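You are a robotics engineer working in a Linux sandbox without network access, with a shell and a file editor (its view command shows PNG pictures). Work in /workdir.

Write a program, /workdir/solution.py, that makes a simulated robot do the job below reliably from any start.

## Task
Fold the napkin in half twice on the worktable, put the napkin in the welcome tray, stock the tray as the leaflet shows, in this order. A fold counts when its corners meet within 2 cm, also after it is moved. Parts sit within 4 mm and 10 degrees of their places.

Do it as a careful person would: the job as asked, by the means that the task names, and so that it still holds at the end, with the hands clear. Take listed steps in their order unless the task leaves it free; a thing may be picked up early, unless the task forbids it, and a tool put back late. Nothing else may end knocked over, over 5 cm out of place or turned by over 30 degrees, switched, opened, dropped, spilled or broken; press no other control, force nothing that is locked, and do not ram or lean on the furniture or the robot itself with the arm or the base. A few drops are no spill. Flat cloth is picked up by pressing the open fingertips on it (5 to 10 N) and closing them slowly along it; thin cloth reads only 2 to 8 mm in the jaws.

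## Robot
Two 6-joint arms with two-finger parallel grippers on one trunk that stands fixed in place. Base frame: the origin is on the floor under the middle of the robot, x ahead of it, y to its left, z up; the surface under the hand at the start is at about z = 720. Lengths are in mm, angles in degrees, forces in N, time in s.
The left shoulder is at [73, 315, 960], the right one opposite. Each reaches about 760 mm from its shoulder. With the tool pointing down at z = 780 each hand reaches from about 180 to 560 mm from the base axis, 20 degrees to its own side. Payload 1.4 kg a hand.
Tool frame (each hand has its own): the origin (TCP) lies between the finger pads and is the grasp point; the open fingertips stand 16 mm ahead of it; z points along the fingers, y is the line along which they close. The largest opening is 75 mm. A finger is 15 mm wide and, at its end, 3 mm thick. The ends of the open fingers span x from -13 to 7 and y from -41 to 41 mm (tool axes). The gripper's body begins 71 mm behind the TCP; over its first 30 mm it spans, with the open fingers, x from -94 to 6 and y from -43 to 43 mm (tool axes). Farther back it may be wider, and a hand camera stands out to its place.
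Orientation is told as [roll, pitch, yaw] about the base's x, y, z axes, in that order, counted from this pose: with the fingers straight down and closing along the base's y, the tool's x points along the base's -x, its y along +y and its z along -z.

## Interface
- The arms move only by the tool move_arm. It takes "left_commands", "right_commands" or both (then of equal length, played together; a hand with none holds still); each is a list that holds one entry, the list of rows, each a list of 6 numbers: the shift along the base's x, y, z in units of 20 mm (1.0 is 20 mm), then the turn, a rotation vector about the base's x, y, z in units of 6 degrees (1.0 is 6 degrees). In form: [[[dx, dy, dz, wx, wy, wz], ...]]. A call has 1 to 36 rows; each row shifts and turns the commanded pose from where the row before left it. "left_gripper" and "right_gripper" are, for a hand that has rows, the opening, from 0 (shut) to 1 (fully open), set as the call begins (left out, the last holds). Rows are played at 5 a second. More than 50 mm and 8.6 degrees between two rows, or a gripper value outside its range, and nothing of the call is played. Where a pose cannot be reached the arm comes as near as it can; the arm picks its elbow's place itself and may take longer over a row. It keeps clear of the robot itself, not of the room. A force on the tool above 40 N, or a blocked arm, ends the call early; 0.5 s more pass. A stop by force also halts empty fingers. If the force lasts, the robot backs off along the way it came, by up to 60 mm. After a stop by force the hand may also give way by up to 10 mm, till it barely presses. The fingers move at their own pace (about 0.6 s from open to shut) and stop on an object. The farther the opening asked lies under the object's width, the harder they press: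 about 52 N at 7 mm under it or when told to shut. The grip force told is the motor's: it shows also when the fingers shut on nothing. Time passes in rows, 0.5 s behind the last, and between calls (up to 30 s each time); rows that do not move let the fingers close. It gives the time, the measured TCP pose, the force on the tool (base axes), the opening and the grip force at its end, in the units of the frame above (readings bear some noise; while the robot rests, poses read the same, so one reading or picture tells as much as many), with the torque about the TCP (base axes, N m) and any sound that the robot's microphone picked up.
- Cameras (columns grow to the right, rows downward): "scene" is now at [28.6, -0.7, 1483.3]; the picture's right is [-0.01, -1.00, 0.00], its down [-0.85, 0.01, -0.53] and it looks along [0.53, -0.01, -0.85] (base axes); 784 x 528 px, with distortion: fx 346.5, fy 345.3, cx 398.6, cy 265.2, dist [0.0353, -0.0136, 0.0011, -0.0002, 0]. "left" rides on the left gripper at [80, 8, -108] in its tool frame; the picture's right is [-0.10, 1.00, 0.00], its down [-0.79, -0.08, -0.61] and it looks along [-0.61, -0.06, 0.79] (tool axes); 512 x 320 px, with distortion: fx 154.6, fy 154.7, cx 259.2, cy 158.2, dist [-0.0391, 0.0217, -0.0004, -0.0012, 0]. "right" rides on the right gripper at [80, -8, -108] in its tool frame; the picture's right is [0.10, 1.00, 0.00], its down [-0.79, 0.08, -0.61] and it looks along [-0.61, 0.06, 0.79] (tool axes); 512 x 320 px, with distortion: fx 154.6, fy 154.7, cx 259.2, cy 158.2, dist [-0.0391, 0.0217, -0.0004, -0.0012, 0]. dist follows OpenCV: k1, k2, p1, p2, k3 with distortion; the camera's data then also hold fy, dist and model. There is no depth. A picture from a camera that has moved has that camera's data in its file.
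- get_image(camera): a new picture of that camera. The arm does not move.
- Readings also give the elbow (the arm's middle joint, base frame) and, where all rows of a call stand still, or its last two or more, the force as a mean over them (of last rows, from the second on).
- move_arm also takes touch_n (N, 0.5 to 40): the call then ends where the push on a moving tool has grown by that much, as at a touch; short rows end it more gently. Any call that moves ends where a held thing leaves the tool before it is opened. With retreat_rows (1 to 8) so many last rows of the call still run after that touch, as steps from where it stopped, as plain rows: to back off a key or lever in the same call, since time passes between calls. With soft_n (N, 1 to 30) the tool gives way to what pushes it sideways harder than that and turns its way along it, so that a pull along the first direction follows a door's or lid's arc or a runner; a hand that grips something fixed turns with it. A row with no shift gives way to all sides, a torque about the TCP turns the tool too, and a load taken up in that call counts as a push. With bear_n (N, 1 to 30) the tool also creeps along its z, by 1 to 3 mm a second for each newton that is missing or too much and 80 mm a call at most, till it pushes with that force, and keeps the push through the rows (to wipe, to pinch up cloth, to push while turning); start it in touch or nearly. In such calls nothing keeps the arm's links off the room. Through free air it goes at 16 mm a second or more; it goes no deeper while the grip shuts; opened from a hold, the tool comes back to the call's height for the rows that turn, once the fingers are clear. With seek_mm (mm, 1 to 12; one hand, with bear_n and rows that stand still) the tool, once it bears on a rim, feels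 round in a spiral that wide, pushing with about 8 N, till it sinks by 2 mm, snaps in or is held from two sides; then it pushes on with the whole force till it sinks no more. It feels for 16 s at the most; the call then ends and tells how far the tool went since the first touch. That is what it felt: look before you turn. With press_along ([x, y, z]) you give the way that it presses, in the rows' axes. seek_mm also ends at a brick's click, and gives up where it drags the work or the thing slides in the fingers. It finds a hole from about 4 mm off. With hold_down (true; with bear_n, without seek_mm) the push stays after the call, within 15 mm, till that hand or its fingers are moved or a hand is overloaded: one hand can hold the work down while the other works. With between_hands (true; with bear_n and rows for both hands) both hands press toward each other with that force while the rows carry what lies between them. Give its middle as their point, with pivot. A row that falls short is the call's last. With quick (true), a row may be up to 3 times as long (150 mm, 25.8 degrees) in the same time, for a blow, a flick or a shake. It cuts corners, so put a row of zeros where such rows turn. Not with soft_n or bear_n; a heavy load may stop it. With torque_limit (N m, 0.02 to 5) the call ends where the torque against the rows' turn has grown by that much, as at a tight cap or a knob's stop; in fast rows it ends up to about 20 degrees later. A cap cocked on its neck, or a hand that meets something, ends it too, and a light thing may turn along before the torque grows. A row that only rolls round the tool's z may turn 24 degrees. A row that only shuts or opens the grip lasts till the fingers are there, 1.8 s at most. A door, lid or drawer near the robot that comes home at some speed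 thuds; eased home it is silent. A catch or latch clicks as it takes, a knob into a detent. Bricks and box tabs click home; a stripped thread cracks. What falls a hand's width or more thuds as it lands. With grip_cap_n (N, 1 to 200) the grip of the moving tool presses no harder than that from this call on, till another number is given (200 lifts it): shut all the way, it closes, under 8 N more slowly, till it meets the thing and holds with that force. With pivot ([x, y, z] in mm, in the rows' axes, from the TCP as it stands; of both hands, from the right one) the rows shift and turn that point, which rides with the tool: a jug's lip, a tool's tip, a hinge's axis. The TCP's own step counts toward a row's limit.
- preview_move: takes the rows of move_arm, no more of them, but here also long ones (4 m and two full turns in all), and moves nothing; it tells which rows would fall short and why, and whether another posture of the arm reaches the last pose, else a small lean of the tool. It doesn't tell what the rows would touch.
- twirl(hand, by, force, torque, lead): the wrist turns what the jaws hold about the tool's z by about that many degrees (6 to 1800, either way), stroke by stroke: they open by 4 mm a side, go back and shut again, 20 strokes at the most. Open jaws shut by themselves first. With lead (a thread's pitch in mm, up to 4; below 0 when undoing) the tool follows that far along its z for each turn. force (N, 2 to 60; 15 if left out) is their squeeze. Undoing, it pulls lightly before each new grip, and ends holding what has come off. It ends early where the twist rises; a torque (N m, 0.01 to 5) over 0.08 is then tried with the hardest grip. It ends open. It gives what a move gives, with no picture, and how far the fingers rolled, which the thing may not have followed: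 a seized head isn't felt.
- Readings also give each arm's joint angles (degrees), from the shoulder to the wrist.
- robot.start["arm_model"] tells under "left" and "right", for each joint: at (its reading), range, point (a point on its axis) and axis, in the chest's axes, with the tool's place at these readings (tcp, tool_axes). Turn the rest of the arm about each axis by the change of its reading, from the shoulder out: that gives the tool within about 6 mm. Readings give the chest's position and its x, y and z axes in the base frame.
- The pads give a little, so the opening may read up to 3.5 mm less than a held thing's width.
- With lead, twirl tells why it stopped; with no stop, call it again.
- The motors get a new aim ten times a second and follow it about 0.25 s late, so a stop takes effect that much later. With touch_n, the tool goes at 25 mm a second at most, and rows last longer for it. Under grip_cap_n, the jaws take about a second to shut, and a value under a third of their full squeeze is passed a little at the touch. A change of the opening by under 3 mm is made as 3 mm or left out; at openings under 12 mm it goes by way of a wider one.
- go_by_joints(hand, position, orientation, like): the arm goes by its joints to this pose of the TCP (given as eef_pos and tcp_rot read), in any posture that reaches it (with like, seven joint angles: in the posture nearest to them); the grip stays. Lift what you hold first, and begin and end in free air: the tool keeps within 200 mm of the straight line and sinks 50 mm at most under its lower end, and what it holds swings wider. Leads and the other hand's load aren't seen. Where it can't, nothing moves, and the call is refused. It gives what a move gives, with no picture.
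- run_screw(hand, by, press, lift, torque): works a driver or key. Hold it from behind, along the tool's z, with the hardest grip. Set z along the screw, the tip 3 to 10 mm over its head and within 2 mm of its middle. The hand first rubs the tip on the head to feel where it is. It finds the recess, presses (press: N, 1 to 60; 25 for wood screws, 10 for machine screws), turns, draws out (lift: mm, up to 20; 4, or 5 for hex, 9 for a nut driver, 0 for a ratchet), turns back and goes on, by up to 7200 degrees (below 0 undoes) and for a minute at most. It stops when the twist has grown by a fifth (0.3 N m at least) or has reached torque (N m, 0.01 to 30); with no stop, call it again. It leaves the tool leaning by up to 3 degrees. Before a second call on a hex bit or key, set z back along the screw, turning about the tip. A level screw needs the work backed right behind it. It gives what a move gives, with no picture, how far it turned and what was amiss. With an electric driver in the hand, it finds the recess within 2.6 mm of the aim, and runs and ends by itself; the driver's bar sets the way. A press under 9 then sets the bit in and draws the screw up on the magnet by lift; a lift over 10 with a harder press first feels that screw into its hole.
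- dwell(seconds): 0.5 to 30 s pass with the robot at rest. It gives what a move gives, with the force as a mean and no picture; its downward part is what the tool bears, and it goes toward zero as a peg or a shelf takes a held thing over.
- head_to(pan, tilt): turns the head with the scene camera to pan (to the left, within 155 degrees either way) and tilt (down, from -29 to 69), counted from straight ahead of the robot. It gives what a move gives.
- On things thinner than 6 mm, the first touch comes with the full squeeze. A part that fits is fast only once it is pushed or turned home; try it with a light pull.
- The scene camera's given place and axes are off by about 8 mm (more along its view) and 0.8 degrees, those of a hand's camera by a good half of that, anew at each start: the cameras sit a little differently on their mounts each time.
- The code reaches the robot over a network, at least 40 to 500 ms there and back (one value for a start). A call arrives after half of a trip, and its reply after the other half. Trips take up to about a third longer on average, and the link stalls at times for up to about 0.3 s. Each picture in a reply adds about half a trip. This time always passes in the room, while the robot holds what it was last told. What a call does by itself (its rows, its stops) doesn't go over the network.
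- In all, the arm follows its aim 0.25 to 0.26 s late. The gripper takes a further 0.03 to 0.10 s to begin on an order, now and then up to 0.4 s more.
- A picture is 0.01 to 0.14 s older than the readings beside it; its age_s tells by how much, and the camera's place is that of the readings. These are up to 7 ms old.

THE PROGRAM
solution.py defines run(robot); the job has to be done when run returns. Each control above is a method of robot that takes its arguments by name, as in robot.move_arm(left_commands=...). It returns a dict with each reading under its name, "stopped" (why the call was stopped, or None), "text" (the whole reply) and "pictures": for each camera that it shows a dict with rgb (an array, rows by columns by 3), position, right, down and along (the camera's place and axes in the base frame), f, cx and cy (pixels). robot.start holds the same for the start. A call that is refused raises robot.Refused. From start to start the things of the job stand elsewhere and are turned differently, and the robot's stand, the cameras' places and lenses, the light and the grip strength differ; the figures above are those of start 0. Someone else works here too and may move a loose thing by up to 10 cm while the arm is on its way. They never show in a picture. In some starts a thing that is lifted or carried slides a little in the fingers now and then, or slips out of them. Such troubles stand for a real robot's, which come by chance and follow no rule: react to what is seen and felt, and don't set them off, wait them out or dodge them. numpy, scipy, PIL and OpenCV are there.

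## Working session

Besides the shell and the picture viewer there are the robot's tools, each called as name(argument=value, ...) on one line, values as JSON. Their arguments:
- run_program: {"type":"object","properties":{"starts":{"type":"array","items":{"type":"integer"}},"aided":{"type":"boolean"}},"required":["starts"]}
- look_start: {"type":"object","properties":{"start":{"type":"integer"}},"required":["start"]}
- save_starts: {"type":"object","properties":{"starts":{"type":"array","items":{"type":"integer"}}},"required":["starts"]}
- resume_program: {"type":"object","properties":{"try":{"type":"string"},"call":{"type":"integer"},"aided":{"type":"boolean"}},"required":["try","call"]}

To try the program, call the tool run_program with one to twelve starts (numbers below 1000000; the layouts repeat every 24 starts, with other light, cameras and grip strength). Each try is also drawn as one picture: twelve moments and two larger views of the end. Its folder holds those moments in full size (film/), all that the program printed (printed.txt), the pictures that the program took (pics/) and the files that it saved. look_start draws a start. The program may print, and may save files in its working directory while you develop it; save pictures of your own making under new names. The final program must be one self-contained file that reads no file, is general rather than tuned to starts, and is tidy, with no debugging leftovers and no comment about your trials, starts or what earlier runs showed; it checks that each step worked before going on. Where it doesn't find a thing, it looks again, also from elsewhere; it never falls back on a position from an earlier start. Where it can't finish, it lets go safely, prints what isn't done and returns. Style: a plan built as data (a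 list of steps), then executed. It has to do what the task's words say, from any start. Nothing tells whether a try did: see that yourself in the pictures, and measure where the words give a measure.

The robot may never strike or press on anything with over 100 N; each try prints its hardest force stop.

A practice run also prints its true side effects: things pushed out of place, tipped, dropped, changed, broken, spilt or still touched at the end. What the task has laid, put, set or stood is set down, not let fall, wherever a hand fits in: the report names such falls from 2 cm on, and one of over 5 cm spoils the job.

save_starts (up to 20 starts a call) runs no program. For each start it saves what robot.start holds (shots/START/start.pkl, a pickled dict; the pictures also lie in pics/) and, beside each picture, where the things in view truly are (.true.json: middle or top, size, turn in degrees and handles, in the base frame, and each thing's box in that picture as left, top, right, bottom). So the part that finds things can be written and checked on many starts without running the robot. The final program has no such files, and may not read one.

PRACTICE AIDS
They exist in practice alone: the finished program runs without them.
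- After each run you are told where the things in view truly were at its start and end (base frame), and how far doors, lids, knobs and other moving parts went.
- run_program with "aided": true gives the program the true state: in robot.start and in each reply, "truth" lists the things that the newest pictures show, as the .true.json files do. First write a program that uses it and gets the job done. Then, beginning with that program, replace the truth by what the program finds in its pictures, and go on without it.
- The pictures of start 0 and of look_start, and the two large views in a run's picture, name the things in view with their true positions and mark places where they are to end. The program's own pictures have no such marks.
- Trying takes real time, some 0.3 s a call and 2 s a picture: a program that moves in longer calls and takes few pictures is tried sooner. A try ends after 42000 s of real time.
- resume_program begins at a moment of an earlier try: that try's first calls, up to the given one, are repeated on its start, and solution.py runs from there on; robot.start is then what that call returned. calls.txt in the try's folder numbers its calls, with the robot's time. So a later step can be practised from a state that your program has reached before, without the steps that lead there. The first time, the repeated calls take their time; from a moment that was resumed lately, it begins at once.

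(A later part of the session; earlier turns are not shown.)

```bash
cd /workdir/dev; sed -n 316,542p src/m_napkin.py
```

```text
    @property
    def leeway(self):
        """How much more the napkin's shape may be off once it has been handled very often."""
        return max(self.handlings - 20, 0) / 10

    def long_slope(self, end, way, length, inside=-45):
        """A slope that starts as far back as there is room, at least so far `inside` the table's near edge."""
        room = end[0] - max(self.table.low[0] + inside, 185) if way[0] > 0 else self.table.low[0] + 345 - end[0]
        start = end - way * min(room / abs(way[0]), 1.4 * length)
        return [start + (length + 60) * Z, start + (length + 15) * Z, (start + end) / 2 + (length / 2 + 10) * Z, end + 5 * Z]

    def was_held(self, bend):
        return any(norm(flat(bend.point - grip)) < 80 for grip in self.grips)

    def drawn_out(self, wishes, side, spread=80):
        """Lays that draw the napkin out in its lane behind both hands: away from the robot (side 1) or toward it (-1)."""
        pinches = self.is_new(wishes) and self.choose_pinches(wishes, spread)
        ends = [self.lane + [side * (HALF - 8) + x, y, 0] for x, y in ((0, 0), (-12, 0), (0, 12), (0, -12), (-12, 20), (-12, -20), (25, 0))]
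        for end in ends if pinches and side > 0 and self.dips()[0] > 0 else ():
            yield self.plan_lay(pinches, self.over_edge(end, NAPKIN - 14, 130), Y, NAPKIN - 8)
        for end in ends if pinches else ():
            yield self.plan_lay(pinches, self.long_slope(end, side * X, NAPKIN - 14), Y, NAPKIN - 8)

    def hem_pinches(self, bends, side):
        """Pairs of pinches at the ends of a hem with what they lose in merit: the one that is hard to reach may move along the hem."""
        wishes = {arm: Pinch(*bend.hold) for arm, bend in zip(self.arms, bends)}
        yield 0, wishes
        far = max(self.arms, key=lambda arm: norm(wishes[arm].point - arm.chain.base))
        start, end = (bend.point for bend in (bends if far is self.left else bends[::-1]))
        inward = side * np.cross(Z, unit(bends[0].point - bends[1].point))
        for by in (60, 100):
            if norm(end - start) - by > 160:
                yield 20 + 0.8 * by, wishes | {far: Pinch(start + by * unit(end - start) + 16 * inward, bearing(inward), 44)}

    def two_hand_spreads(self, cloth, stale):
        """Lays that take the napkin by the ends of a hem and draw it out with that hem in front."""
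        choices, share = [], cloth.area / NAPKIN ** 2
        best_spin = 90 * (stale % 4 == 2 and share > 0.8)
        weight = np.interp(share, [0.5, 0.8], [0.2, 1.2]) + best_spin / 45
        for merit, start, end in cloth.hems()[:8] if share > 0.3 else cloth.far_sides():
            if min(start.hold[0][0], end.hold[0][0]) > self.table.low[0] + 15:
                held = self.was_held(start) + self.was_held(end)
                merit += (share < 0.75) * self.chance.normal(0, 15 * min(stale, 4)) - (0, 15 * stale, 250)[held]
                for side, bends in ((1, (end, start)), (-1, (start, end))):
                    spin = abs(wrap(90 * side - bearing(end.point - start.point)))
                    for loss, wishes in self.hem_pinches(bends, side) if spin < 130 else ():
                        choices.append((merit - loss - weight * abs(spin - best_spin) + 10 * side, side, wishes))
        for _, side, wishes in sorted(choices, key=lambda choice: -choice[0])[:30]:
            yield from self.drawn_out(wishes, side)

    def is_new(self, wishes):
        """Whether these pinches differ from those that have failed since the napkin last moved."""
        return not any(failed.keys() == wishes.keys() and all(norm(failed[arm].point - wish.point) < 12 for arm, wish in wishes.items())
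                       for failed in self.failures)

    def drawn_aslant(self, arm, wish):
        """Lays that draw the napkin out behind one hand."""
        pinches = self.is_new({arm: wish}) and self.choose_pinches({arm: wish}, 80)
        for angle, far in ((40, 160), (25, 140), (0, 120)) if pinches else ():
            way = heading(angle * arm.side)
            yield self.plan_lay(pinches, self.long_slope(self.lane + far * way, way, 1.2 * NAPKIN, 70), Y)

    def one_hand_spreads(self, cloth):
        """Lays that take the napkin by a sharp tip."""
        bends = [bend for bend in cloth.bends() if bend.hold[0][0] > self.table.low[0] + 15]
        for bend in sorted(bends, key=lambda bend: bend.angle - 60 * cloth.squareness(bend) + 150 * self.was_held(bend))[:4]:
            for arm in sorted(self.arms, key=lambda arm: -arm.side * bend.point[1]):
                yield from self.drawn_aslant(arm, Pinch(*bend.hold))

    def spreads(self, stale):
        """Lays that take folds out of the napkin. They differ as the count of `stale` ones, which did no good, rises."""
        cloth = self.cloth
        if self.layers == 2:
            yield from self.unfold_strip(cloth)
        if self.layers == 4:
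            yield from self.unfold_packet(cloth)
        if stale % 6 == 5 and cloth.area < 0.7 * NAPKIN ** 2:
            yield from self.one_hand_spreads(cloth)
        yield from self.two_hand_spreads(cloth, stale)
        yield from self.one_hand_spreads(cloth)
        yield from self.unfold_packet(cloth)

    def pull(self, ends):
        """Presses inside two opposite corners and draws the napkin taut. Then each hand in turn presses its corner flat."""
        way, by = unit(ends[0] - ends[1]), max(math.sqrt(2) * NAPKIN - norm(ends[0] - ends[1]), 0) / 2 + 6
        wishes = [Pinch(end - 30 * out, bearing(way), 10, slide=max(by, 20) * out) for end, out in zip(ends, (way, -way))]
        choices = filter(None, (self.choose_pinches(dict(zip(self.arms, order)), 80) for order in (wishes, wishes[::-1])))
        presses = first(sorted(choices, key=lambda two: sum(press.cost for press in two.values())), 'the corners are out of reach')
        HOOK('plan', presses)
        poses = self.approach(presses)

        def moved(arm, out, up):
            return self.leaned(arm, nib_of(arm.pose) + out * unit(presses[arm].slide) + up * Z, poses[arm][1], 3.0)

        self.body.move({arm: [shifted(pose, -Z)] for arm, pose in poses.items()}, pace=8, rest=3, push=dict.fromkeys(poses, -8 * Z), pressing=True)
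        self.body.move({arm: [moved(arm, by + 5, 0)] for arm in poses}, pace=8, rest=2, bear=-8 * Z)
        HOOK('pulled')
        for arm in poses:
            self.body.move({arm: [moved(arm, 0, 10), moved(arm, 20, 5), moved(arm, 20, 0)]}, pace=8, rest=3, push={arm: -8 * Z}, loaded=True)
        HOOK('ironed')
        self.lift_off(self.arms)

    def smooth(self):
        """Draws the napkin taut along its diagonals in turn, if it shows four corners, and for as long as that spreads it."""
        last, area = 0 * X, 0
        for count in range(4):
            cloth = self.see_cloth()
            if cloth.area < 0.74 * NAPKIN ** 2 or max(self.measures()[1]) > 22:
                return
            if count > 1 and (self.lies_open() or cloth.area < area + 1000):
                return
            ends = min(cloth.corners()[::2], cloth.corners()[1::2], key=lambda two: norm(two[0] - two[1]) + abs((two[0] - two[1]) @ last))
            self.pull(ends)
            last, area = unit(ends[0] - ends[1]), cloth.area

    def spread(self):
        """Hangs the napkin and lays it down till it lies open, at least once."""
        best = stale = 0
        self.see_cloth()
        while self.handlings < MOST_HANDLINGS:
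            try:
                self.clear_lane()
                self.lay(self.planned(functools.partial(self.spreads, stale), 'the napkin offers no place to take it by'))
                self.layers = 1
                self.smooth()
            except Trouble as trouble:
                HOOK('trouble', trouble)
                self.handlings += 1
            area = self.see_cloth().area
            if self.lies_open():
                return
            best, stale = (area, 0) if area > best + 2000 else (0.98 * best, stale + 1)
        raise Trouble('the napkin does not come to lie open')

    def put_aside(self, part):
        """Takes a part out of the napkin's way, if it has not failed too often."""
        self.removals += 1
        if self.removals < 16:
            with contextlib.suppress(Trouble):
                self.make(part, functools.partial(self.way_aside, part, np.array([self.table.low[0] + 110, self.lane[1] + 400, TABLE_Z])))
            self.see_cloth()

    def clear_lane(self):
        for _ in range(3):
            part = min(self.loose, key=self.from_lane)
            if self.from_lane(part) < 16:
                self.put_aside(part)

    def planned(self, plans, complaint):
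        """The first of the plans. Parts near the lane are taken away where that makes one possible."""
        for _ in range(3):
            loose = self.loose
            nearest = sorted(loose, key=self.from_lane)
            for count in range(4):
                self.loose = nearest[count:]
                try:
                    plan = next(filter(None, plans()), None)
                finally:
                    self.loose = loose
                if plan:
                    break
            if not plan:
                break
            if not count:
                return plan
            self.put_aside(nearest[count - 1])
        raise Trouble(complaint)

    def tray_shift(self):
        """How far to draw the tray: aside where the napkin lacks room beside it, and nearer where pockets are hard to reach."""
        (near, right), tray = self.table.low, footprint(self.tray.hull)
        seats = np.array([flat(Tray.seat(self.tray.rack, pocket)[0]) for pocket in range(len(POCKETS))])

        def merit(shift):
            moved = tray + shift
            width = footprint(self.board.solids()[0])[:, 1].min() - moved[moved[:, 0] < near + 350, 1].max(initial=-1e3)
            reach = np.linalg.norm(seats + shift - self.right.chain.base, axis=1).max()
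            outside = np.maximum([near + 10, right + 10] - moved[:, :2].min(0), 0).sum()
            effort = 0.45 * min(norm(shift), TRAY_SHIFT) + (norm(shift) > TRAY_SHIFT + 1) * (10 + 0.2 * norm(shift))
            return min(width, 365) - max(reach - 560, 0) - outside - effort

        return max([0 * X] + [by * heading(angle) for by in (TRAY_SHIFT, 70, 100, 130) for angle in range(0, 360, 15)], key=merit)

    def draw_tray(self, goal, spin=0.0):
        """Takes the tray by its rim and draws its middle to a point."""
        arm, tray, (w, h) = self.right, self.tray, TRAY_HALF
        shift, R = flat(goal - tray.centre), turn(np.radians(spin) * Z)

        def moved(pose):
            return tray.centre + shift + R @ (pose[0] - tray.centre), R @ pose[1]

        def cost(pinch):
            to_cloth = np.linalg.norm(self.cloth.outline - pinch.point, axis=1).min() if self.cloth else np.inf
            return pinch.cost + abs(np.cross(pinch.point - tray.centre, unit(shift))[2]) / 100 + max(35 - to_cloth, 0) / 5

        walls = [((x, RIM / 2 - h), 0) for x in (0, -60, 60)] + [((side * (w - RIM / 2), y), 90) for side in (1, -1) for y in (0, -65, -130)]
        pinch = first(sorted((pinch for place, yaw in walls
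                              for pinch, _ in self.pinch_options(arm, Pinch(tray.at(*place, RIM_Z - 11), tray.yaw + yaw, 36), 0, range(0, 41, 10))
                              if arm.joints(moved(pinch.pose), margin=7) is not None), key=cost), 'the rim of the tray is out of reach')
        HOOK('note', ('shift', shift.round(), spin, pinch.point.round(), pinch.lean))
        try:
            self.approach({arm: replace(pinch, point=pinch.point + 10 * Z)})
            self.body.move({arm: [pinch.pose]}, pace=8)
            self.body.grip({arm: 0}, rows=6, grip_cap_n=25)
            if abs(arm.opening - RIM) < 5:
                end = moved(arm.pose)
                self.body.move({arm: [end]}, pace=5, rest=2, bear=2 * unit(shift))
                self.tray = replace(tray, centre=tray.centre + shift + flat(arm.pose[0] - end[0]), yaw=tray.yaw + spin)
        finally:
            self.body.grip({arm: 30}, rows=3)
            self.body.move({arm: [self.raised(arm, arm.pose, 50)]}, pace=12)

    def shift_tray(self):
        """Draws the tray a little way, where that is needed."""
        self.home, goal = self.tray, self.tray.centre + self.tray_shift()
        for _ in range(3):
            if norm(goal - self.tray.centre) > 15:
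                with contextlib.suppress(Trouble):
                    self.draw_tray(goal)
                self.observe()

    def return_tray(self):
        """Draws the tray back, if it has gone far from where it stood."""
        for _ in range(6):
            self.observe()
            off, spin = self.tray.centre - self.home.centre, wrap(self.home.yaw - self.tray.yaw)
```

```bash
cd /workdir/dev; cat hl.py; cat hs.py; cat p_lab11.py; cat p_t1.py; cat nl.sh
```

```text
"""logging for the real flow: truth is used for the logs alone"""
from hs import *
import hs
KN={'schnapps flask':FLASK,'cranberry jam jar':CRANBERRY,'apricot jam jar':APRICOT,'little honey jar':HONEY,'pewter cup':CUP,'souvenir cow bell':BELL,'wooden heart':HEART}
OFF=np.zeros(3)
def tpart(kind,near):
    T=[t for t in STATE['truth'] or [] if KN.get(t['name']) is kind and 'centre' in t]
    return min(T,key=lambda t:norm(t['centre']+OFF-near)) if T else None
def perr(p):
    t=tpart(p.kind,p.middle)
    if not t: return '?'
    return f"{p.middle-t['centre']-OFF} tilt {np.degrees(np.arccos(clamp(p.pose[1][2,2]))):.0f}/{t['tilt']}"
def toff(kind,pocket,near):
    t=tpart(kind,near); y=truth('welcome tray')
    if not(t and y): return '?'
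    T=Tray(np.array(y['centre'],float),y['yaw']); s=Tray.seat(T.rack,pocket)[0]
    return f"{np.array(t['centre'])-s-kind.height/2*Z} tilt {t['tilt']}"+(f" yaw {wrap(t['yaw']-y['yaw'],180):.0f}" if kind.slab else '')
def part_hooks(w,other=None):
    def hook(tag,*a):
        if tag=='sight':
            p,s,v=a; log('SIGHT',p.kind.name,'err',perr(s),'moved',s.middle-p.middle,f'score {s.score:.0f} fit {s.fit:.2f}'); STATE['pics'][-1].update(parts=[s],what='sight')
        elif tag=='atpick':
            arm,pick,mv=a; STATE['mv']=mv; log('PICK',arm.name,mv.hold.kind.name,'ypl',ypl(pick.pose[1]),'w',mv.hold.width,'pad',mv.hold.pad[2],'open',pick.opening,f'cost {mv.cost:.1f}','err',arm.pose[0]-pick.pose[0],'goal',mv.goal.pocket,mv.goal.pose[0])
        elif tag=='inhand':
            h,foot,fit,v,pose,hand=a; p=replace(h,foot=foot).part_at(pose)
            log('  inhand',f'fit {fit:.2f}','shift',foot[0]-h.foot[0],'turn',np.degrees(turn_of(foot[1]@h.foot[1].T)),'err',perr(p))
            if STATE['pics'][-1]['view'] is not v: keep(v,'glance',pose=pose)
            STATE['pics'][-1].update(parts=[p],what='inhand',hold=h,hand=hand,tool=pose)
        elif tag=='level': log('  level',a[0])
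        elif tag=='rack':
            r,fit,v,b=a; log('  rack',f'fit {fit:.2f}',r[0]-w.tray.rack[0],np.degrees(turn_of(r[1]@w.tray.axes.T))); STATE['pics'][-1]['view'] is v and STATE['pics'][-1].update(rack=r,seated=dict(w.seated))
        elif tag=='off': mv=STATE['mv']; log('  OFF',a[0],'true',toff(mv.hold.kind,mv.goal.pocket,a[1].pose[0]))
        elif tag in('down','over','rim') and len(a)>1:
            f=unit(flat(-a[1][1]@a[0].camera.p)); d=a[0].pose[0]-a[1][0]; log('  '+tag.upper(),np.array([d@f,d@np.cross(Z,f),d[2]]),'F',a[0].force)
        elif tag=='set': log('  SET',a[0].hold.part_at(a[0].pose).pose[0]-a[1][0],'F',a[0].force)
        elif tag=='kept': log('  KEPT',round(angle_between(a[0].foot[1],a[1].foot[1])),a[1].foot[0]-a[0].foot[0])
        elif tag=='inpocket':
            s,seat,v,pocket=a; keep(v,'glance',what='seated',parts=[s],seat=seat,pocket=pocket,hand=w.right.own_pixels(),seated=dict(w.seated)); R=seat[1].T@s.pose[1]
            log('INPOCKET',s.kind.name,sits_in(s,seat),s.pose[0]-seat[0],f'tilt {np.degrees(np.arccos(clamp(R[2,2]))):.0f} yaw {wrap(bearing(R[:,0]),180):.0f} fit {s.fit:.2f} score {s.score:.0f} true',toff(s.kind,pocket,s.middle))
        elif tag=='seated': log('SEATED',a[0].name); dump()
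        elif tag=='final': p,k=a; log('FINAL',p.kind.name,f'{p.fit:.2f} {p.score:.0f}',toff(p.kind,k,p.middle))
        elif tag=='trouble': log('TROUBLE',a[0],[l.split('in ')[-1] for l in traceback.format_exc().split('\n') if 'File' in l][-4:]); dump()
        elif other: other(tag,*a)
    sol.HOOK=hook
_obs=Worker.observe
def obs(s):
    t0=time.process_time(); _obs(s); T=[t for t in STATE['truth'] or [] if t['name']=='worktable']
    if T: OFF[:2]=(s.table.low+s.table.high)/2-T[0]['top'][:2]
    y=truth('welcome tray'); STATE['pics'][-1].update(parts=list(map(replace,s.loose)),cloth=s.cloth,tray=s.tray)
    bad=[f'{p.kind.name[:5]} {p.score:.0f} {perr(p)}' for p in s.loose if p.score<SURE or not tpart(p.kind,p.middle) or norm(p.middle-tpart(p.kind,p.middle)['centre']-OFF)>8] if y else [f'{p.kind.name[:5]} {p.score:.0f} {p.middle}' for p in s.loose if p.score<SURE]
    log(f'OBSERVE cpu {time.process_time()-t0:.1f}',*([ 'tray',(s.tray.centre-y['centre']-OFF)[:2],round(wrap(s.tray.yaw-y['yaw']),1),y['centre'][:2],y['yaw']] if y else []),*bad)
Worker.observe=obs
hs.nap=lambda *a:None
def store(w,name):
    r=w.body.robot; w.body.robot=w.body.last=None; pickle.dump((w.__dict__,OFF),open(name+'.pkl','wb')); w.body.robot=r; log('SAVED',name,'after call',STATE['n'])
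def restored(cls,robot,path):
    w=cls.__new__(cls); w.__dict__,OFF[:]=pickle.load(open(path,'rb')); w.body.robot=robot; return w
Kind.__reduce__=lambda k:(kind_named,(k.name,))
def kind_named(n): return [k for k in KN.values() if k.name==n][0]

def nap_state():
    t=truth('napkin')
    if not t or 'own_corners' not in t: return '?'
    oc=OC(); xy=max(norm((a-b)[:2]) for a in oc for b in oc)
    return f"gaps {gaps()} xy {xy:.0f} z {(oc[:,2]-720).round().astype(int).tolist()}"
def nap_hooks(w):
    def hook(tag,*a):
        if tag=='plan':
            STATE['P']=a[0]; [p for p in STATE['pics'] if p['tag']=='scene'][-1].update(pinches=list(a[0].values())); log('PLAN',w.handlings,[(x.name[0],p.point.round(),round(p.yaw),p.lean) for x,p in a[0].items()])
        elif tag=='note': log('NOTE',a[0])
        elif tag=='stripes': STATE['stripes']=a
        elif tag=='miss':
            when,arm,pinch,miss=a; amp,patch,v=STATE['stripes']; keep(v,'stripes',what=when,patch=patch,miss=miss,pose=arm.pose,pinch=pinch,opening=arm.opening); d=nib_of(arm.pose)-pinch.point
            log(f'  MISS {when} {arm.name} op {pinch.opening} {miss:.1f} amp {amp:.2f} believed {d@heading(pinch.yaw+90):.1f} along {d@heading(pinch.yaw):.1f} z {d[2]:.1f} roll {np.degrees(arm.pose[1][2,1]):.1f}')
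        elif tag in('shut','lifted') and any(p.exact for p in STATE.get('P',{}).values()): log('  ',tag,*[f'{x.name[0]} open {x.opening}' for x in STATE['P']])
        elif tag=='did':
            STATE['pics'][-1].update(what=a[0].work.__name__,ok=a[1]); log('DID',a[0].work.__name__,a[1],nap_state()); dump()
    return hook
_see=ClothWork.see_cloth
def see_cloth(s):
    c=_see(s); STATE['pics'][-1].update(grips=list(s.grips),layers=s.layers,open_corner=s.open_corner,seen=True)
    try: m=s.measures(); log('CLOTH',f'area {c.area/NAPKIN**2:.2f} sides',m[0].round(),'blunt',m[1].round(),nap_state())
    except Exception as e: log('CLOTH',e)
    return c
ClothWork.see_cloth=see_cloth
"""dev harness: logging wrappers round the built module"""
import sys,pickle,time,os,traceback
sys.path.insert(0,'/workdir/dev')
import sol
from sol import *
np.set_printoptions(precision=1,suppress=True,linewidth=200)
_F=None; STATE=dict(n=0,t=0,truth=None,t0=time.time(),pics=[])
def log(*a):
    global _F
    if _F is None: _F=open('log.txt','w')
    _F.write(f"[{STATE['n']} {STATE['t']:.0f}s {time.time()-STATE['t0']:.0f}r] "+' '.join(str(x) for x in a)+'\n');_F.flush()
_call=Body.call
def call(self,control,**k):
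    r=_call(self,control,**k); STATE['n']+=1; self.last=r if 'left_eef_pos' in r else getattr(self,'last',None); STATE['t']=r.get('time_s',STATE['t'])
    if r.get('truth') is not None: STATE['truth']=r['truth']
    if control!='preview_move':
      for l in r['text'].split('\n'):
        if any(w in l for w in('reach','sound','touch','left the','slip','heard')): log('   !',l[:160])
    if r['stopped']: log('   stopped',r['stopped'])
    return r
Body.call=call
def truth(name):
    T=[t for t in STATE['truth'] or [] if t['name']==name and 'centre' in t]
    return T[0] if T else None
def ypl(R):
    a=Rotation.from_matrix(R@DOWN.T).as_euler('xyz',degrees=True); return np.array([a[2],-a[1],a[0]])
def keep(view,tag,**k):
    STATE['pics'].append(dict(n=STATE['n'],view=view,tag=tag,truth=STATE['truth'],**k))
_look=Body.look
def look(self,arm,*a,**k):
    v=_look(self,arm,*a,**k); fit,w,g,sp=self.last_fit
    log(f'  look {arm.name} fit {fit:.2f} innov',w.p-g.p,np.degrees(turn_of(w.R@g.R.T)),'resid',w.p-v.p,'at',arm.pose[0],ypl(arm.pose[1]),'mount',arm.mount,f'{arm.tip_match:.2f}')
    keep(v,arm.name,pose=arm.pose,read=arm.read,opening=arm.opening,fit=fit,raw=w)
    return v
Body.look=look
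def dump(): pickle.dump(STATE['pics'],open('pics.pkl','wb'))
def guarded(f):
    def run(robot):
        if 'arm_model' not in robot.start:
            pass
        try: f(robot)
        except Exception: log(traceback.format_exc()); print('EXC',traceback.format_exc()[-300:])
        finally: dump()
    return run

def setup(robot):
    """aided dev start: park, level, map in the true frame"""
    b=Body(robot)
    b.play({a:a.along_joints(a.joints(park(a))) for a in b.arms}); b.call('head_to',pan=0,tilt=58)
    head,mid=level_on_table(b.picture('scene'))
    off=flat(mid-[t for t in STATE['truth'] if t['name']=='worktable'][0]['top'][:2]); log('map off',off)
    head=head.moved(-off); M=TableMap(mid-off[:2])
    t=truth('welcome tray'); d=(M.points-t['centre'])@turn(np.radians(t['yaw'])*Z)
    cov=(abs(d[...,0])<140)&(abs(d[...,1])<200); M.add(head,cov)
    return b,head,M,cov
def park(a): return np.array([150,a.side*555,1000.]),tool(a.side*70,10)
def startno(): return int(os.getcwd().split('start')[-1])

def tsolids():
    if STATE.get('sid') is not STATE['all']: STATE['sid']=STATE['all']; STATE['sol']=_tsolids()
    return STATE['sol']
def _tsolids():
    out=[]
    for t in STATE['all']:
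        if 'centre' in t and 'size' in t and t['name']!='napkin':
            R=turn(np.radians(t['yaw'])*Z); h=np.array(t['size'])/2; c=np.array(t['centre'])
            if t.get('tilt',0)>45: h=np.array([h[2],h[2],h[0]]) if 'flask' not in t['name'] else np.array([45,45,20])
            if t['name']=='welcome tray': out+=Tray(c,t['yaw']).solids(); continue
            if 'leaflet' in t['name']: out.append(Solid(c+[50,0,0],R,h-[0,50,0])); continue
            out.append(Solid(c,R,h))
    return out
def aided(cls,robot):
    class W(cls):
        def things(s): return tsolids()
    globals()['W']=W; W.__qualname__='W'; W.__module__='hs'
    w=W(robot); w.park(); w.body.call('head_to',pan=0,tilt=58)
    head,mid=level_on_table(w.body.picture('scene')); STATE['all']=STATE['truth']
    off=flat(mid-[t for t in STATE['truth'] if t['name']=='worktable'][0]['top'][:2]); log('map off',off)
    w.head=head.moved(-off); w.table=M=TableMap(mid-off[:2])
    t=truth('welcome tray'); d=(M.points-t['centre'])@turn(np.radians(t['yaw'])*Z)
    w.covered=(abs(d[...,0])<122)&(abs(d[...,1])<186); M.add(w.head,w.covered)
    w.N=N=np.array(truth('napkin')['centre'])
    for d,z,yaw in [((-90,135),900,25),((-40,135),890,-10),((-100,125),800,-20)]:
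        w.travel({a:w.leaned(a,at_height(N+[d[0],a.side*d[1],0],z),tool(-a.side*yaw)) for a in w.arms})
        for a in w.arms: w.look(a)
    return w
def save(w,name):
    r=w.body.robot; w.body.robot=w.body.last=None; pickle.dump((w.__dict__,STATE['all']),open(name+'.pkl','wb')); w.body.robot=r; log('SAVED',name,'after call',STATE['n'])
def resumed(cls,robot,path):
    class W(cls):
        def things(s): return tsolids()
    w=W.__new__(W); w.__dict__,STATE['all']=pickle.load(open(path,'rb')); w.body.robot=robot; return w
def nap(tag=''):
    t=truth('napkin')
    if t: log('NAP',tag,t['top_z'],t['lies_open'],np.array(t['own_corners']).astype(int).tolist())
    return t
if hasattr(sol,'Worker'):
    _ov=Worker.overview
    def ov(s):
        v=_ov(s); keep(v,'scene'); nap(); return v
    Worker.overview=ov
    _gr=Body.grip
    def gr(s,o,*a,**k):
        r=_gr(s,o,*a,**k); log('  grip',*[f'{x.name} {x.opening} {x.squeeze}N nib {nib_of(x.pose)} {ypl(x.pose[1])} F {x.force}' for x in o]); return r
    Body.grip=gr
def variant():
    L=open('/workdir/dev/variants.txt').read().strip().split('\n'); open('/workdir/dev/variants.txt','w').write('\n'.join(L[1:])); log('VARIANT',L[0]); return eval(L[0])
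def OC(): return np.array(truth('napkin')['own_corners'],float)
def gaps():
    oc=OC(); return [round(norm(oc[i]-oc[j])) for i,j in ((0,1),(2,3),(1,2),(3,0),(0,2),(1,3))]
def hooks(w):
    def hook(tag,pinches=None):
        if tag=='plan':
            STATE['pics'][-1]['poses']=[p.pose for p in pinches.values()]; log('PLAN',[(p.point.round(),round(p.yaw),p.lean) for p in pinches.values()]); return
        log('  ',tag,*[f'{a.name[0]} open {a.opening} nib {nib_of(a.pose)}' for a in w.arms])
        if tag in('hang','over','down'): w.overview(); STATE['pics'][-1]['tag']=tag
        if tag in ('hang',):
            for a in w.arms:
                if a.opening<74 or nib_of(a.pose)[2]<740: keep(w.body.picture(a.name),'h'+tag)
    sol.HOOK=hook
def see(w,tag):
    c=w.see_cloth(); STATE['pics'][-1]['cloth']=c; log('SEE',tag,'area',round(c.area/NAPKIN**2,2),'sides',c.sides().round(),'true',truth('napkin')['lies_open'],gaps(),OC()[:,2]-720); return c
def ccw():
    oc=OC(); oc[:,2]=720; return oc[np.argsort([bearing(p-oc.mean(0)) for p in oc])]

def ttray():
    t=[t for t in STATE['all'] if t['name']=='welcome tray' and 'centre' in t][0]; return Tray(np.array(t['centre']),t['yaw'])
def old_resumed(cls,robot,path,start):
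    w=resumed(cls,robot,path); s=pickle.load(open(f'/workdir/shots/{start}/start.pkl','rb'))
    for a in w.arms:
        a.chain=Chain(s['arm_model'][a.name],np.array(s['chest position'])); a.weights=None
    w.body.call('dwell',seconds=.5); return w
import sys; sys.path.insert(0,'/workdir/dev')
from hl import *
LIMIT=3300
def late(): return time.time()-STATE['t0']>LIMIT
class Late(BaseException): pass
def heap_away(w):
    c=w.see_cloth(); A=w.right
    Q=w.choose_pinches({A:Pinch(c.middle,0,70,press=6)},80); w.pinch(Q,60)
    R=A.pose[1]; bed=w.tray.bed-25*w.tray.axes[:,1]
    w.carry([{A:(at_height(nib_of(A.pose),900),R)},{A:(at_height(bed,900),R)},{A:(at_height(bed,750),R)}],pace=30,loaded=True); w.let_go([A],70)
def parts(w):
    w.survey(*PLAN[0].arguments); w.shift_tray()
    try: heap_away(w)
    except Trouble as e: log('heap',e)
    for items in LEAFLET.values(): w.stock_all(*items)
    try: w.check_stock()
    except Trouble as e: log('FAIL check',e)
    w.return_tray(); log('PARTS DONE')
def napkin(w):
    plan=PLAN[:8]
    while True:
        w.carry_out(plan); log('NAPKIN DONE',nap_state()); w.handlings=0; plan=plan[-6:]
        if time.time()-STATE['t0']>LIMIT-400: return
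class Lab(Job):
    def observe(s):
        if late(): raise Late
        super().observe()
    def is_packet(s): log('STRICT',Job_is_packet(s),s.open_corner); return (np.abs(s.measures()[0]-147)<16).all()
    def fold_once(s):
        store(s,f"fold1_{STATE['n']}"); Job.fold_once(s)
    def fold_again(s):
        store(s,f"fold2_{STATE['n']}"); Job_fold_again(s)
    def stock(s,k,p):
        store(s,f'before{p}')
        try: super().stock(k,p)
        except Trouble as e: log('FAIL',k.name,e)
    def pat(s):
        Job_pat(s)
        for a in STATE['P']: keep(s.glance(a),'closeup',pose=a.pose,hand=a.own_pixels()); s.look(a)
Job_fold_again,Job_pat,Job_is_packet=Job.fold_again,Job.pat,Job.is_packet
for st in PLAN:
    if st.shape is Job.is_packet: st.shape=Lab.is_packet
    if st.work is Job.fold_again: st.work=Lab.fold_again
    if st.work is Job.fold_once: st.work=Lab.fold_once
    if st.work is Job.pat: st.work=Lab.pat
def stage_hooks(w,other):
    def hook(tag,*a):
        other(tag,*a)
        if tag=='pulled': w.body.picture('left'); log('  PULLED',nap_state())
        if tag in('shut','lifted','hang') and any(p.exact for p in STATE.get('P',{}).values()):
            keep(w.body.picture('scene').placed(w.head.p,w.head.R),'stage',stage=tag,layers=w.layers,pinches=list(STATE['P'].values()),poses=[x.pose for x in STATE['P']],openings=[x.opening for x in STATE['P']])
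            if tag=='lifted' and w.layers==2:
                for x in w.arms: keep(w.glance(x),'hstage',stage=tag,arm=x.name,pose=x.pose,hand=x.own_pixels())
            log('  STAGE',w.layers,tag,nap_state())
    return hook
def go(robot,mode):
    w=Lab(robot); part_hooks(w,stage_hooks(w,nap_hooks(w)))
    try: mode(w)
    except Late: log('LATE')
@guarded
def run(robot): go(robot,parts if startno()//24%2 else napkin)
import sys; sys.path.insert(0,'/workdir/dev')
from tr import *
@guarded
def run(robot):
    w=restored(Job,robot,'/workdir/runs/085_start923/fold2_197.pkl'); w.layers=4; w.open_corner=0
    w.body.call('dwell',seconds=.5)
    for a in w.arms: a.lag=np.zeros(6)
    part_hooks(w,nap_hooks(w)); w.grips=[np.array([500,-45,720.])]*2; w.see_cloth()
    a,k=variant(); to_tray(w,*a,**k)
#!/bin/bash
# compact napkin log
for r in "$@"; do echo == $r; grep -E "CLOTH|DID|TROUBLE|NAPKIN DONE|stopped|PICK|FAIL|Traceback" /workdir/runs/$r/log.txt | python3 -c "
import sys,re
last=None; out=[]
for l in sys.stdin:
    n=l.split()[0][1:]
    if 'CLOTH' in l:
        m=re.search(r'area (\S+) sides \[(.*?)\] blunt \[(.*?)\] (gaps \[.*?\])?',l)
        if not m: out.append(l.strip()[:60]); continue
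        if m[4]==last and last: continue
        last=m[4]; a=float(m[1]); f=lambda s:','.join(s.replace('.',' ').split())
        out.append(f'{n}:{m[1][1:]}'+(f'({f(m[2])}|{f(m[3])})' if a>0.87 else '')); keep=f'({f(m[2])}|{f(m[3])})'
    elif 'DID' in l:
        w=l.split(); g=re.search(r'gaps \[(.*?)\] xy (\d+)',l); g=g and g[1].split(', ')
        out.append(f'{w[4].upper()}={w[5][0]}'+(keep+' g'+','.join(map(str,sorted(map(int,g))[:2] if w[4] in('fold_once','swivel') else [max(map(int,g))])) if w[4]!='spread' and g else '')+'\n   ')
    elif 'TROUBLE' in l: out.append('T:'+l.split('TROUBLE ')[1].split('[')[0][:44].strip())
    elif 'stopped' in l: out.append(n+':STOP'+(re.search(r'\d+ N',l) or [l[20:70]])[0])
    elif 'PICK' in l: out.append('pick:'+l.split()[5])
    else: out.append(l.strip()[:100]+'\n')
print(' '.join(out))
"; done
```

```bash
cd /workdir/dev; cat src/c_arms.py
```

```text
# ---------------------------------------------------------------- the arms

FULL_OPENING = 75.0
TIP = 16.0
SHORT = 'a hand fell short of its way'
# A joint stops this far short of its command, held by friction.
SLACK = np.radians([0.33, 1.12, 0.88, 0.7, 0.56, 0.62])
# In small steps: how far it stops short after turning back, how far it slips on when it does not,
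# and the scatter of both.
SLACK_BACK = np.radians([0.24, 1.04, 0.82, 0.62, 0.55, 0.55])
SLIP = np.radians([0.02, 0.03, 0.17, 0.14, 0.08, 0.15])
SCATTER_BACK = np.radians([0.11, 0.33, 0.28, 0.2, 0.14, 0.16])
SCATTER_ON = np.radians([0.11, 0.15, 0.2, 0.2, 0.16, 0.15])
# How far a joint gives way, in radians for a newton millimetre.
GIVE = np.radians([0.72, 0.72, 0.72, 3.0, 3.2, 3.0]) / 1000
# The outlines of the two fingertips in the right hand's picture, in pixels from their apexes,
# and where such an apex is on the tool.
TIP_OUTLINES = [np.array([[-1, 4.3], [-3.2, 4.6], [-6.8, 8.1], [-17.2, 20], [-27.7, 28], [-1.1, 28], [-0.2, 20], [-0.2, 4.6]]),
                np.array([[1.3, 4.3], [-0.5, 4.6], [-1.8, 8.3], [-3.2, 12.3], [-3.6, 28], [23.3, 28], [15.3, 20], [3.1, 4.6]])]
TIP_APEXES = np.array([[8.4, -38.8, 17.8], [8.4, 38.8, 17.8]])
# Spheres (x, y, z, radius) in the tool's frame: a shut finger, and the rest of the hand with its camera.
FINGER = np.array([[x, r, z, r] for z, back, r in ((14, 2, 2), (7, -8, 2.3), (0, -14, 2.8), (-10, -22, 3.5), (-20, -29, 4.5),
                                                  (-32, -38, 6), (-46, -58, 8), (-60, -80, 11))
                   for x in np.linspace(back, 7 - r, int((7 - back) / (2 * r + 3)) + 2)])
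HAND = np.array([[x, y, -87, 17] for x in (-78, -44, -10) for y in (-28, 0, 28)]
                + [[-44, 0, -125, 40], [-66, 0, -166, 42], [-22, 0, -166, 42], [-44, 0, -205, 45]]
                + [[25, 0, -135, 12], [55, 0, -125, 12], [86, 0, -116, 21]])


def find_tip(image, outline, expected):
    """The pixel of a fingertip's apex, dark before a bright ground, and how well it matches."""
    apex = np.array([27 if outline[:, 0].mean() < 0 else 16, 4])
    shape = np.zeros((30 * 8, 44 * 8), np.uint8)
    cv2.fillPoly(shape, [np.round((outline + apex + 0.5) * 8 - 0.5).astype(np.int32)], 255)
    shape = blur(cv2.resize(shape, (44, 30), interpolation=cv2.INTER_AREA), 0.9)
    u, v = np.round(expected - apex - 14).astype(int)
    score = cv2.matchTemplate(-np.clip(image[v:v + 58, u:u + 72], 70, 160), shape, cv2.TM_CCOEFF_NORMED)
    _, top, _, at = cv2.minMaxLoc(cv2.resize(score, None, fx=10, fy=10, interpolation=cv2.INTER_CUBIC))
    return np.array([u, v]) + apex + (np.array(at) - 4.5) / 10, top


class Arm:
    """One arm: its readings, and what the pictures have taught about where it truly is."""

    def __init__(self, name, start):
        self.name, self.side = name, (1 if name == 'left' else -1)
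        self.chain = Chain(start['arm_model'][name], np.array(start['chest position']))
        self.update(start)
        self.lag = np.zeros(6)
        camera = View(start['pictures'][name])
        p, R = self.read
        self.camera = camera.placed(R.T @ (camera.p - p), R.T @ camera.R)
        self.mount = np.zeros(3)
        self.backdrops, self.tips = [], [(None, 0.0)] * 2
        self.fixes = []
        self.weights = None
        self.hold = None

    def update(self, reply):
        roll, pitch, yaw = reply[self.name + '_tcp_rot']
        self.read = np.array(reply[self.name + '_eef_pos'], float), tool(yaw, -pitch, roll)
        q = np.radians(reply[self.name + '_joint angles'])[JOINTS]
        exact = self.chain.solve(self.read, -3)
        self.q = exact if exact is not None and np.abs(exact - q).max() < 0.01 else q
        self.opening = reply[self.name + '_opening']
        self.squeeze = reply[self.name + '_finger_force']
        self.force = np.array(reply[self.name + '_contact_force'], float)

    def fit_mount(self, rgb):
        """Shifts the camera on the tool so that the open fingertips are where its pictures show them."""
        self.backdrops.append(rgb[..., 0].astype(np.float32))
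        images = self.backdrops[-1], np.percentile(self.backdrops, 85, axis=0).astype(np.float32)
        outlines = TIP_OUTLINES if self.side < 0 else [o * [-1, 1] for o in TIP_OUTLINES[::-1]]
        for i, expected in enumerate(self.camera.project(TIP_APEXES)):
            found = [find_tip(image, outlines[i], expected) for image in images]
            self.tips[i] = max(found + [self.tips[i]], key=lambda tip: tip[1])
        if self.tip_match > 0.8:
            tips = np.array([uv for uv, _ in self.tips])
            self.mount = least_squares(lambda m: np.r_[(self.camera.moved(m).project(TIP_APEXES) - tips).ravel() / 0.3, m / 5],
                                       np.zeros(3)).x
            self.weights = None

    @property
    def tip_match(self):
        return min(match for _, match in self.tips)

    def _features(self, pose):
        return np.concatenate([pose[0] / 220, pose[1][:, 2] / 0.9, pose[1][:, 0] / 2.0])

    def _plane(self, pose):
        return turn(np.radians(bearing(pose[0] - self.chain.base)) * Z)

    @staticmethod
    def _kernel(a, b):
        d = ((a[:, None] - b[None]) ** 2).sum(-1)
        parts = np.stack([np.ones_like(d), np.exp(-d / 2), np.exp(-d / 0.08)])
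        spread = np.array([[6, 7, 0.8]] * 3 + [np.radians([3.5, 1.0, 0.12])] * 3)
        return np.tensordot(spread ** 2, parts, 1)

    def _learn(self):
        """Gaussian-process regression of the true pose's offset from the read one."""
        fixes, offsets, noise = self.fixes[-80:], [], []
        for age, (read, seen, spread) in enumerate(fixes[::-1]):
            R = seen.R @ self.camera.R.T
            lever = -R @ (self.camera.p + self.mount)
            S = self._plane(read).T
            offsets.append(np.r_[S @ (seen.p + lever - read[0]), S @ turn_of(R @ read[1].T)])
            T = np.block([[S, S @ np.cross(np.eye(3), lever).T], [np.zeros((3, 3)), S]])
            stale = np.r_[[1.0] * 3, np.radians([0.15] * 3)] * min(age, 1)
            noise.append(np.diag(T @ spread @ T.T) * (1 if age else 0.3) + stale ** 2)
        self.places = np.array([self._features(read) for read, _, _ in fixes[::-1]])
        K = self._kernel(self.places, self.places)
        self.weights = np.array([np.linalg.solve(K[k] + np.diag(np.array(noise)[:, k]), np.array(offsets)[:, k])
                                 for k in range(6)])

    def _offset(self, read):
        if not self.fixes:
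            return np.zeros(3), np.eye(3)
        if self.weights is None:
            self._learn()
        e = (self._kernel(self._features(read)[None], self.places)[:, 0] * self.weights).sum(1)
        S = self._plane(read)
        return S @ e[:3], turn(S @ e[3:])

    def to_true(self, read):
        shift, spin = self._offset(read)
        return read[0] + shift, spin @ read[1]

    def to_read(self, pose):
        read = pose
        for _ in range(3):
            shift, spin = self._offset(read)
            read = pose[0] - shift, spin.T @ pose[1]
        return read

    @property
    def pose(self):
        return self.to_true(self.read)

    def joints(self, pose, margin=3.0):
        return self.chain.solve(self.to_read(pose), margin)

    def view_from(self, pose, view):
        return view.placed(pose[0] + pose[1] @ (self.camera.p + self.mount), pose[1] @ self.camera.R)

    def shape(self, q, opening):
        """Spheres that fill the hand and the arm: their middles and radii."""
        read_p, read_R, P, A = self.chain.frames(q)
        p, R = self.to_true((read_p, read_R))
        fingers = FINGER + [0, opening / 2, 0, 0]
        hand = np.vstack([fingers, fingers * [1, -1, 1, 1], HAND])
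        bend = P[3] + 0.73 * turn(0.24 * A[2]) @ (P[2] - P[3])
        links = [*np.linspace(P[3], bend, 5), *np.linspace(bend, P[2], 3)[1:], *np.linspace(P[2], P[1], 4)[1:3], P[4], P[4] + 30 * unit(P[4] - P[5])]
        return np.vstack([p + hand[:, :3] @ R.T, links]), np.r_[hand[:, 3], 45, 48, 50, 50, 60, 60, 60, 55, 55, 36, 36]

    def own_pixels(self):
        """Where the hand shows in its camera's picture."""
        camera, fingers = self.camera.moved(self.mount), FINGER + [0, self.opening / 2, 0, 0]
        mask = np.zeros(camera.rgb.shape[:2], np.uint8)
        for spheres in (fingers, fingers * [1, -1, 1, 1], HAND[:9]):
            points = spheres[:, None, :3] + spheres[:, None, 3:] * np.vstack([np.eye(3), -np.eye(3)])
            cv2.fillConvexPoly(mask, cv2.convexHull(np.round(camera.project(points.reshape(-1, 3))).astype(np.int32)), 1)
        return mask > 0

    def along_line(self, *poses):
        """The joints' track for straight moves through the poses."""
        track, a = [self.q], self.pose
        for b in poses:
            n = int(max(norm(b[0] - a[0]) / 20, angle_between(a[1], b[1]) / 6)) + 1
            for t in np.arange(1, n + 1) / n:
                q = self.joints(blend(a, b, t), 4.0 if t < 1 else 1.0)
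                if q is not None:
                    track.extend(np.linspace(track[-1], q, int(np.abs(q - track[-1]).max() / 0.2) + 2)[1:])
            if q is None:
                raise Trouble(f'the {self.name} hand cannot reach {b[0].round()}')
            a = b
        return np.array(track)

    def along_joints(self, *stops):
        """The joints' track for even turns through the given joint angles."""
        track = [self.q]
        for q in stops:
            track.extend(np.linspace(track[-1], q, int(np.abs(q - track[-1]).max() / 0.08) + 2)[1:])
        return np.array(track)

    def effort(self, track, pace):
        """For each point of a track, the rows that it takes to get there."""
        poses = [self.chain.pose(q) for q in track]
        steps = [max(norm(b[0] - a[0]) / pace, angle_between(a[1], b[1]) / min(6.0, 0.3 * pace), 1e-6)
                 for a, b in zip(poses, poses[1:])]
        return np.r_[0, np.cumsum(steps)]

    def commands(self, track, pressing, bear):
        """The joint commands that make the joints follow a track in spite of their friction, with the force `bear` on the way."""
        lead = self.lag if pressing else np.clip(self.lag - self.strain(track[0], bear), -1.35 * SLACK, 1.35 * SLACK)
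        held, commands = track[0].copy(), [track[0] + self.lag]
        for q in track[1:]:
            moving = np.abs(q - held) > np.radians(0.04)
            way = np.sign(q - held)
            lead = np.where(moving & (way * lead < 0.7 * SLACK), way * SLACK, lead)
            held = np.where(moving, q, held)
            commands.append(np.clip(q + lead + self.strain(q, bear), self.chain.low + 0.004, self.chain.high - 0.004))
        return np.array(commands)

    def strain(self, q, force):
        """How far the joint commands must lead for the tool to push with a force."""
        if force is None:
            return 0.0
        at, _, P, A = self.chain.frames(q)
        return GIVE * (np.cross(A, at - P) @ force)

    def fine_command(self, goal, stiffness):
        """The joint command for a last small correction. Only joints that do more good than harm take part."""
        p, R = self.to_read(goal)
        at, Rat, P, A = self.chain.frames(self.q)
        J = np.vstack([np.cross(A, at - P).T, A.T]) * stiffness[:, None]
        e = np.r_[p - at, turn_of(R @ Rat.T)] * stiffness
        choices = []
        for used in itertools.product((False, True), repeat=6):
            K = J * used
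            step = np.linalg.solve(K.T @ K + 300 * np.eye(6), K.T @ e)
            onward = step * self.lag > 0.6 * SLACK_BACK * np.abs(step)
            scatter = K * np.where(onward, SCATTER_ON, SCATTER_BACK)
            choices.append((norm(e - K @ step) ** 2 + 0.7 * (scatter ** 2).sum(), step, onward))
        _, step, onward = min(choices, key=lambda c: c[0])
        way = np.sign(step)
        back = way * (SLACK_BACK + 0.5 * np.clip(way * self.lag + SLACK_BACK, -0.006, 0.002))
        lead = np.where(onward, self.lag - way * np.minimum(SLIP, 0.5 * np.abs(step)), back)
        return self.q + step + np.where(step == 0, self.lag, lead)


def resampled(track, marks, at):
    return np.array([np.interp(at, marks, column) for column in track.T]).T


def rows_between(poses):
    return np.array([np.r_[(b[0] - a[0]) / 20, np.degrees(turn_of(b[1] @ a[1].T)) / 6] for a, b in zip(poses, poses[1:])])


class Body:
    """The robot: moves in true poses, and pictures with their true cameras."""

    def __init__(self, robot):
        self.robot = robot
        self.left, self.right = Arm('left', robot.start), Arm('right', robot.start)
        self.arms = (self.left, self.right)

    def call(self, control, **arguments):
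        try:
            reply = getattr(self.robot, control)(**arguments)
        except self.robot.Refused as refusal:
            raise Trouble(f'{control} was refused: {refusal}')
        if 'left_eef_pos' in reply:
            for arm in self.arms:
                arm.update(reply)
        return reply

    def picture(self, camera):
        return View(self.call('get_image', camera=camera)['pictures'][camera])

    def play(self, tracks, pace=35.0, rest=1, grips=None, push=None, bear=None, pressing=False, loaded=False, **options):
        """Plays joint tracks together, at about `pace` mm a row. Returns why they ended early, if they did.

        The forces in `push` are built up in the rows of `rest`. With `pressing` a push that the hands already exert is kept.
        `loaded` hands may be held back by what they touch.
        """
        efforts = {arm: arm.effort(track, pace) for arm, track in tracks.items()}
        n = int(np.ceil(1.2 * max(e[-1] for e in efforts.values())))
        t = np.linspace(0, 1, n + 1)
        t = np.r_[t - 0.1 * np.sin(2 * np.pi * t) * min(1, 6 / n), np.ones(rest)]
        paths = {arm: resampled(track, efforts[arm], t * efforts[arm][-1]) for arm, track in tracks.items()}
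        commands = {arm: arm.commands(path, pressing, bear) for arm, path in paths.items()}
        if push is not None:
            for arm, c in commands.items():
                c[-rest:] += np.linspace(0, 1, rest + 1)[1:, None] * arm.strain(tracks[arm][-1], push[arm])
        while True:
            rows = {arm: rows_between([arm.chain.pose(q) for q in c]) for arm, c in commands.items()}
            too_long = np.flatnonzero(np.any([(np.linalg.norm(r[:, :3], axis=1) > 2.4) | (np.linalg.norm(r[:, 3:], axis=1) > 1.4)
                                              for r in rows.values()], axis=0))
            if not len(too_long):
                break
            commands = {arm: np.insert(c, too_long + 1, (c[too_long] + c[too_long + 1]) / 2, axis=0) for arm, c in commands.items()}
        count = len(next(iter(rows.values())))
        for part in np.array_split(np.arange(count), (count + 35) // 36):
            arguments = {arm.name + '_commands': [r[part].tolist()] for arm, r in rows.items()}
            arguments.update({arm.name + '_gripper': float(np.clip(g / FULL_OPENING, 0, 1)) for arm, g in (grips or {}).items() if arm in tracks})
            reply = self.call('move_arm', **arguments, **options)
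            if reply['stopped'] or 'out of reach' in reply['text']:
                for arm in tracks:
                    arm.lag = np.zeros(6)
                return reply['stopped'] or SHORT
        for arm in tracks:
            arm.lag = commands[arm][-1] - arm.q
            if not pressing and not loaded and bear is None:
                steps = np.diff(paths[arm][max(n - 4, 0):n + 1], axis=0)
                last = steps.sum(0)
                sure = (np.abs(last) > np.radians(1.0)) & (np.abs(steps).sum(0) < 1.01 * np.abs(last))
                give = np.radians(0.3)
                middle, half = np.where(sure, np.sign(last) * SLACK, 0), np.where(sure, give, SLACK + give)
                arm.lag = np.clip(arm.lag, middle - half, middle + half)
        return None

    def follow(self, tracks, **options):
        """Plays joint tracks that have to run to about their end."""
        for _ in range(3):
            why = self.play(tracks, **options)
            if why != SHORT:
                break
            if all(norm(arm.chain.pose(track[-1])[0] - arm.read[0]) < 25 for arm, track in tracks.items()):
                return
            passed = {arm: min(np.abs(track - arm.q).max(1).argmin() + 1, len(track) - 1) for arm, track in tracks.items()}
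            tracks = {arm: arm.along_joints(*track[passed[arm]:]) for arm, track in tracks.items()}
        if why:
            raise Trouble(why)

    def move(self, ways, **options):
        """Straight moves through poses, for one arm or both."""
        self.follow({arm: arm.along_line(*poses) for arm, poses in ways.items()}, **options)

    def settle(self, goals, within=1.0, rounds=4, upright=0.5, degrees=1.5):
        """Small moves until the hands are at their goals. `upright` weighs errors in height."""
        stiffness = np.r_[1, 1, upright, [np.degrees(within / degrees)] * 3]
        for _ in range(rounds):
            errors = {arm: np.r_[goal[0] - arm.pose[0], turn_of(goal[1] @ arm.pose[1].T)] * stiffness
                      for arm, goal in goals.items()}
            commands = {arm: arm.fine_command(goals[arm], stiffness) for arm, e in errors.items()
                        if max(norm(e[:3]), norm(e[3:])) > within}
            arguments = {}
            for arm, command in commands.items():
                path = np.linspace(arm.q + arm.lag, command, 3)
                if np.abs(path[-1] - path[0]).max() > 1e-4:
                    rows = rows_between([arm.chain.pose(q) for q in path[[0, 1, 2, 2]]])
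                    arguments[arm.name + '_commands'] = [rows.tolist()]
            if not arguments:
                return
            stopped = self.call('move_arm', **arguments)['stopped']
            for arm, command in commands.items():
                arm.lag = np.zeros(6) if stopped else np.clip(command - arm.q, -2 * SLACK, 2 * SLACK)

    def grip(self, openings, rows=2, **options):
        arguments = {}
        for arm, opening in openings.items():
            arguments[arm.name + '_commands'] = [[[0.0] * 6] * rows]
            arguments[arm.name + '_gripper'] = float(np.clip(opening / FULL_OPENING, 0, 1))
        return self.call('move_arm', **arguments, **options)

    def bear_down(self, arm, force, rows, **options):
        """Lets a hand sink till it pushes with a force."""
        reply = self.call('move_arm', **{arm.name + '_commands': [[[0.0] * 6] * rows]}, bear_n=force, press_along=[0, 0, -1], **options)
        arm.lag = np.zeros(6)
        return reply

    def look(self, arm, table, covered):
        """A hand's picture with its true camera. Its match with the map teaches the arm where it is."""
        given = self.picture(arm.name)
        R = given.R @ arm.camera.R.T
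        read = given.p - R @ arm.camera.p, R
        if arm.opening > FULL_OPENING - 0.5 and len(arm.backdrops) < 16:
            arm.fit_mount(given.rgb)
        guess = arm.view_from(arm.to_true(read), given)
        settled = len(arm.fixes) > 2
        view, fit, spread = table.locate(guess, covered, not arm.fixes)
        if arm.fixes and fit < 0.6:
            view, fit, spread = max((view, fit, spread), table.locate(guess, covered, True), key=lambda match: match[1])
        close = norm(view.p - guess.p) < 25 and angle_between(view.R, guess.R) < 3
        self.last_fit = fit, view, guess, spread
        if fit > 0.62 and (close or not settled or fit > 0.8):
            arm.fixes.append((read, view, spread * (0.3 / (1.1 - fit)) ** -2))
            arm.weights = None
        return arm.view_from(arm.to_true(read), given)
```

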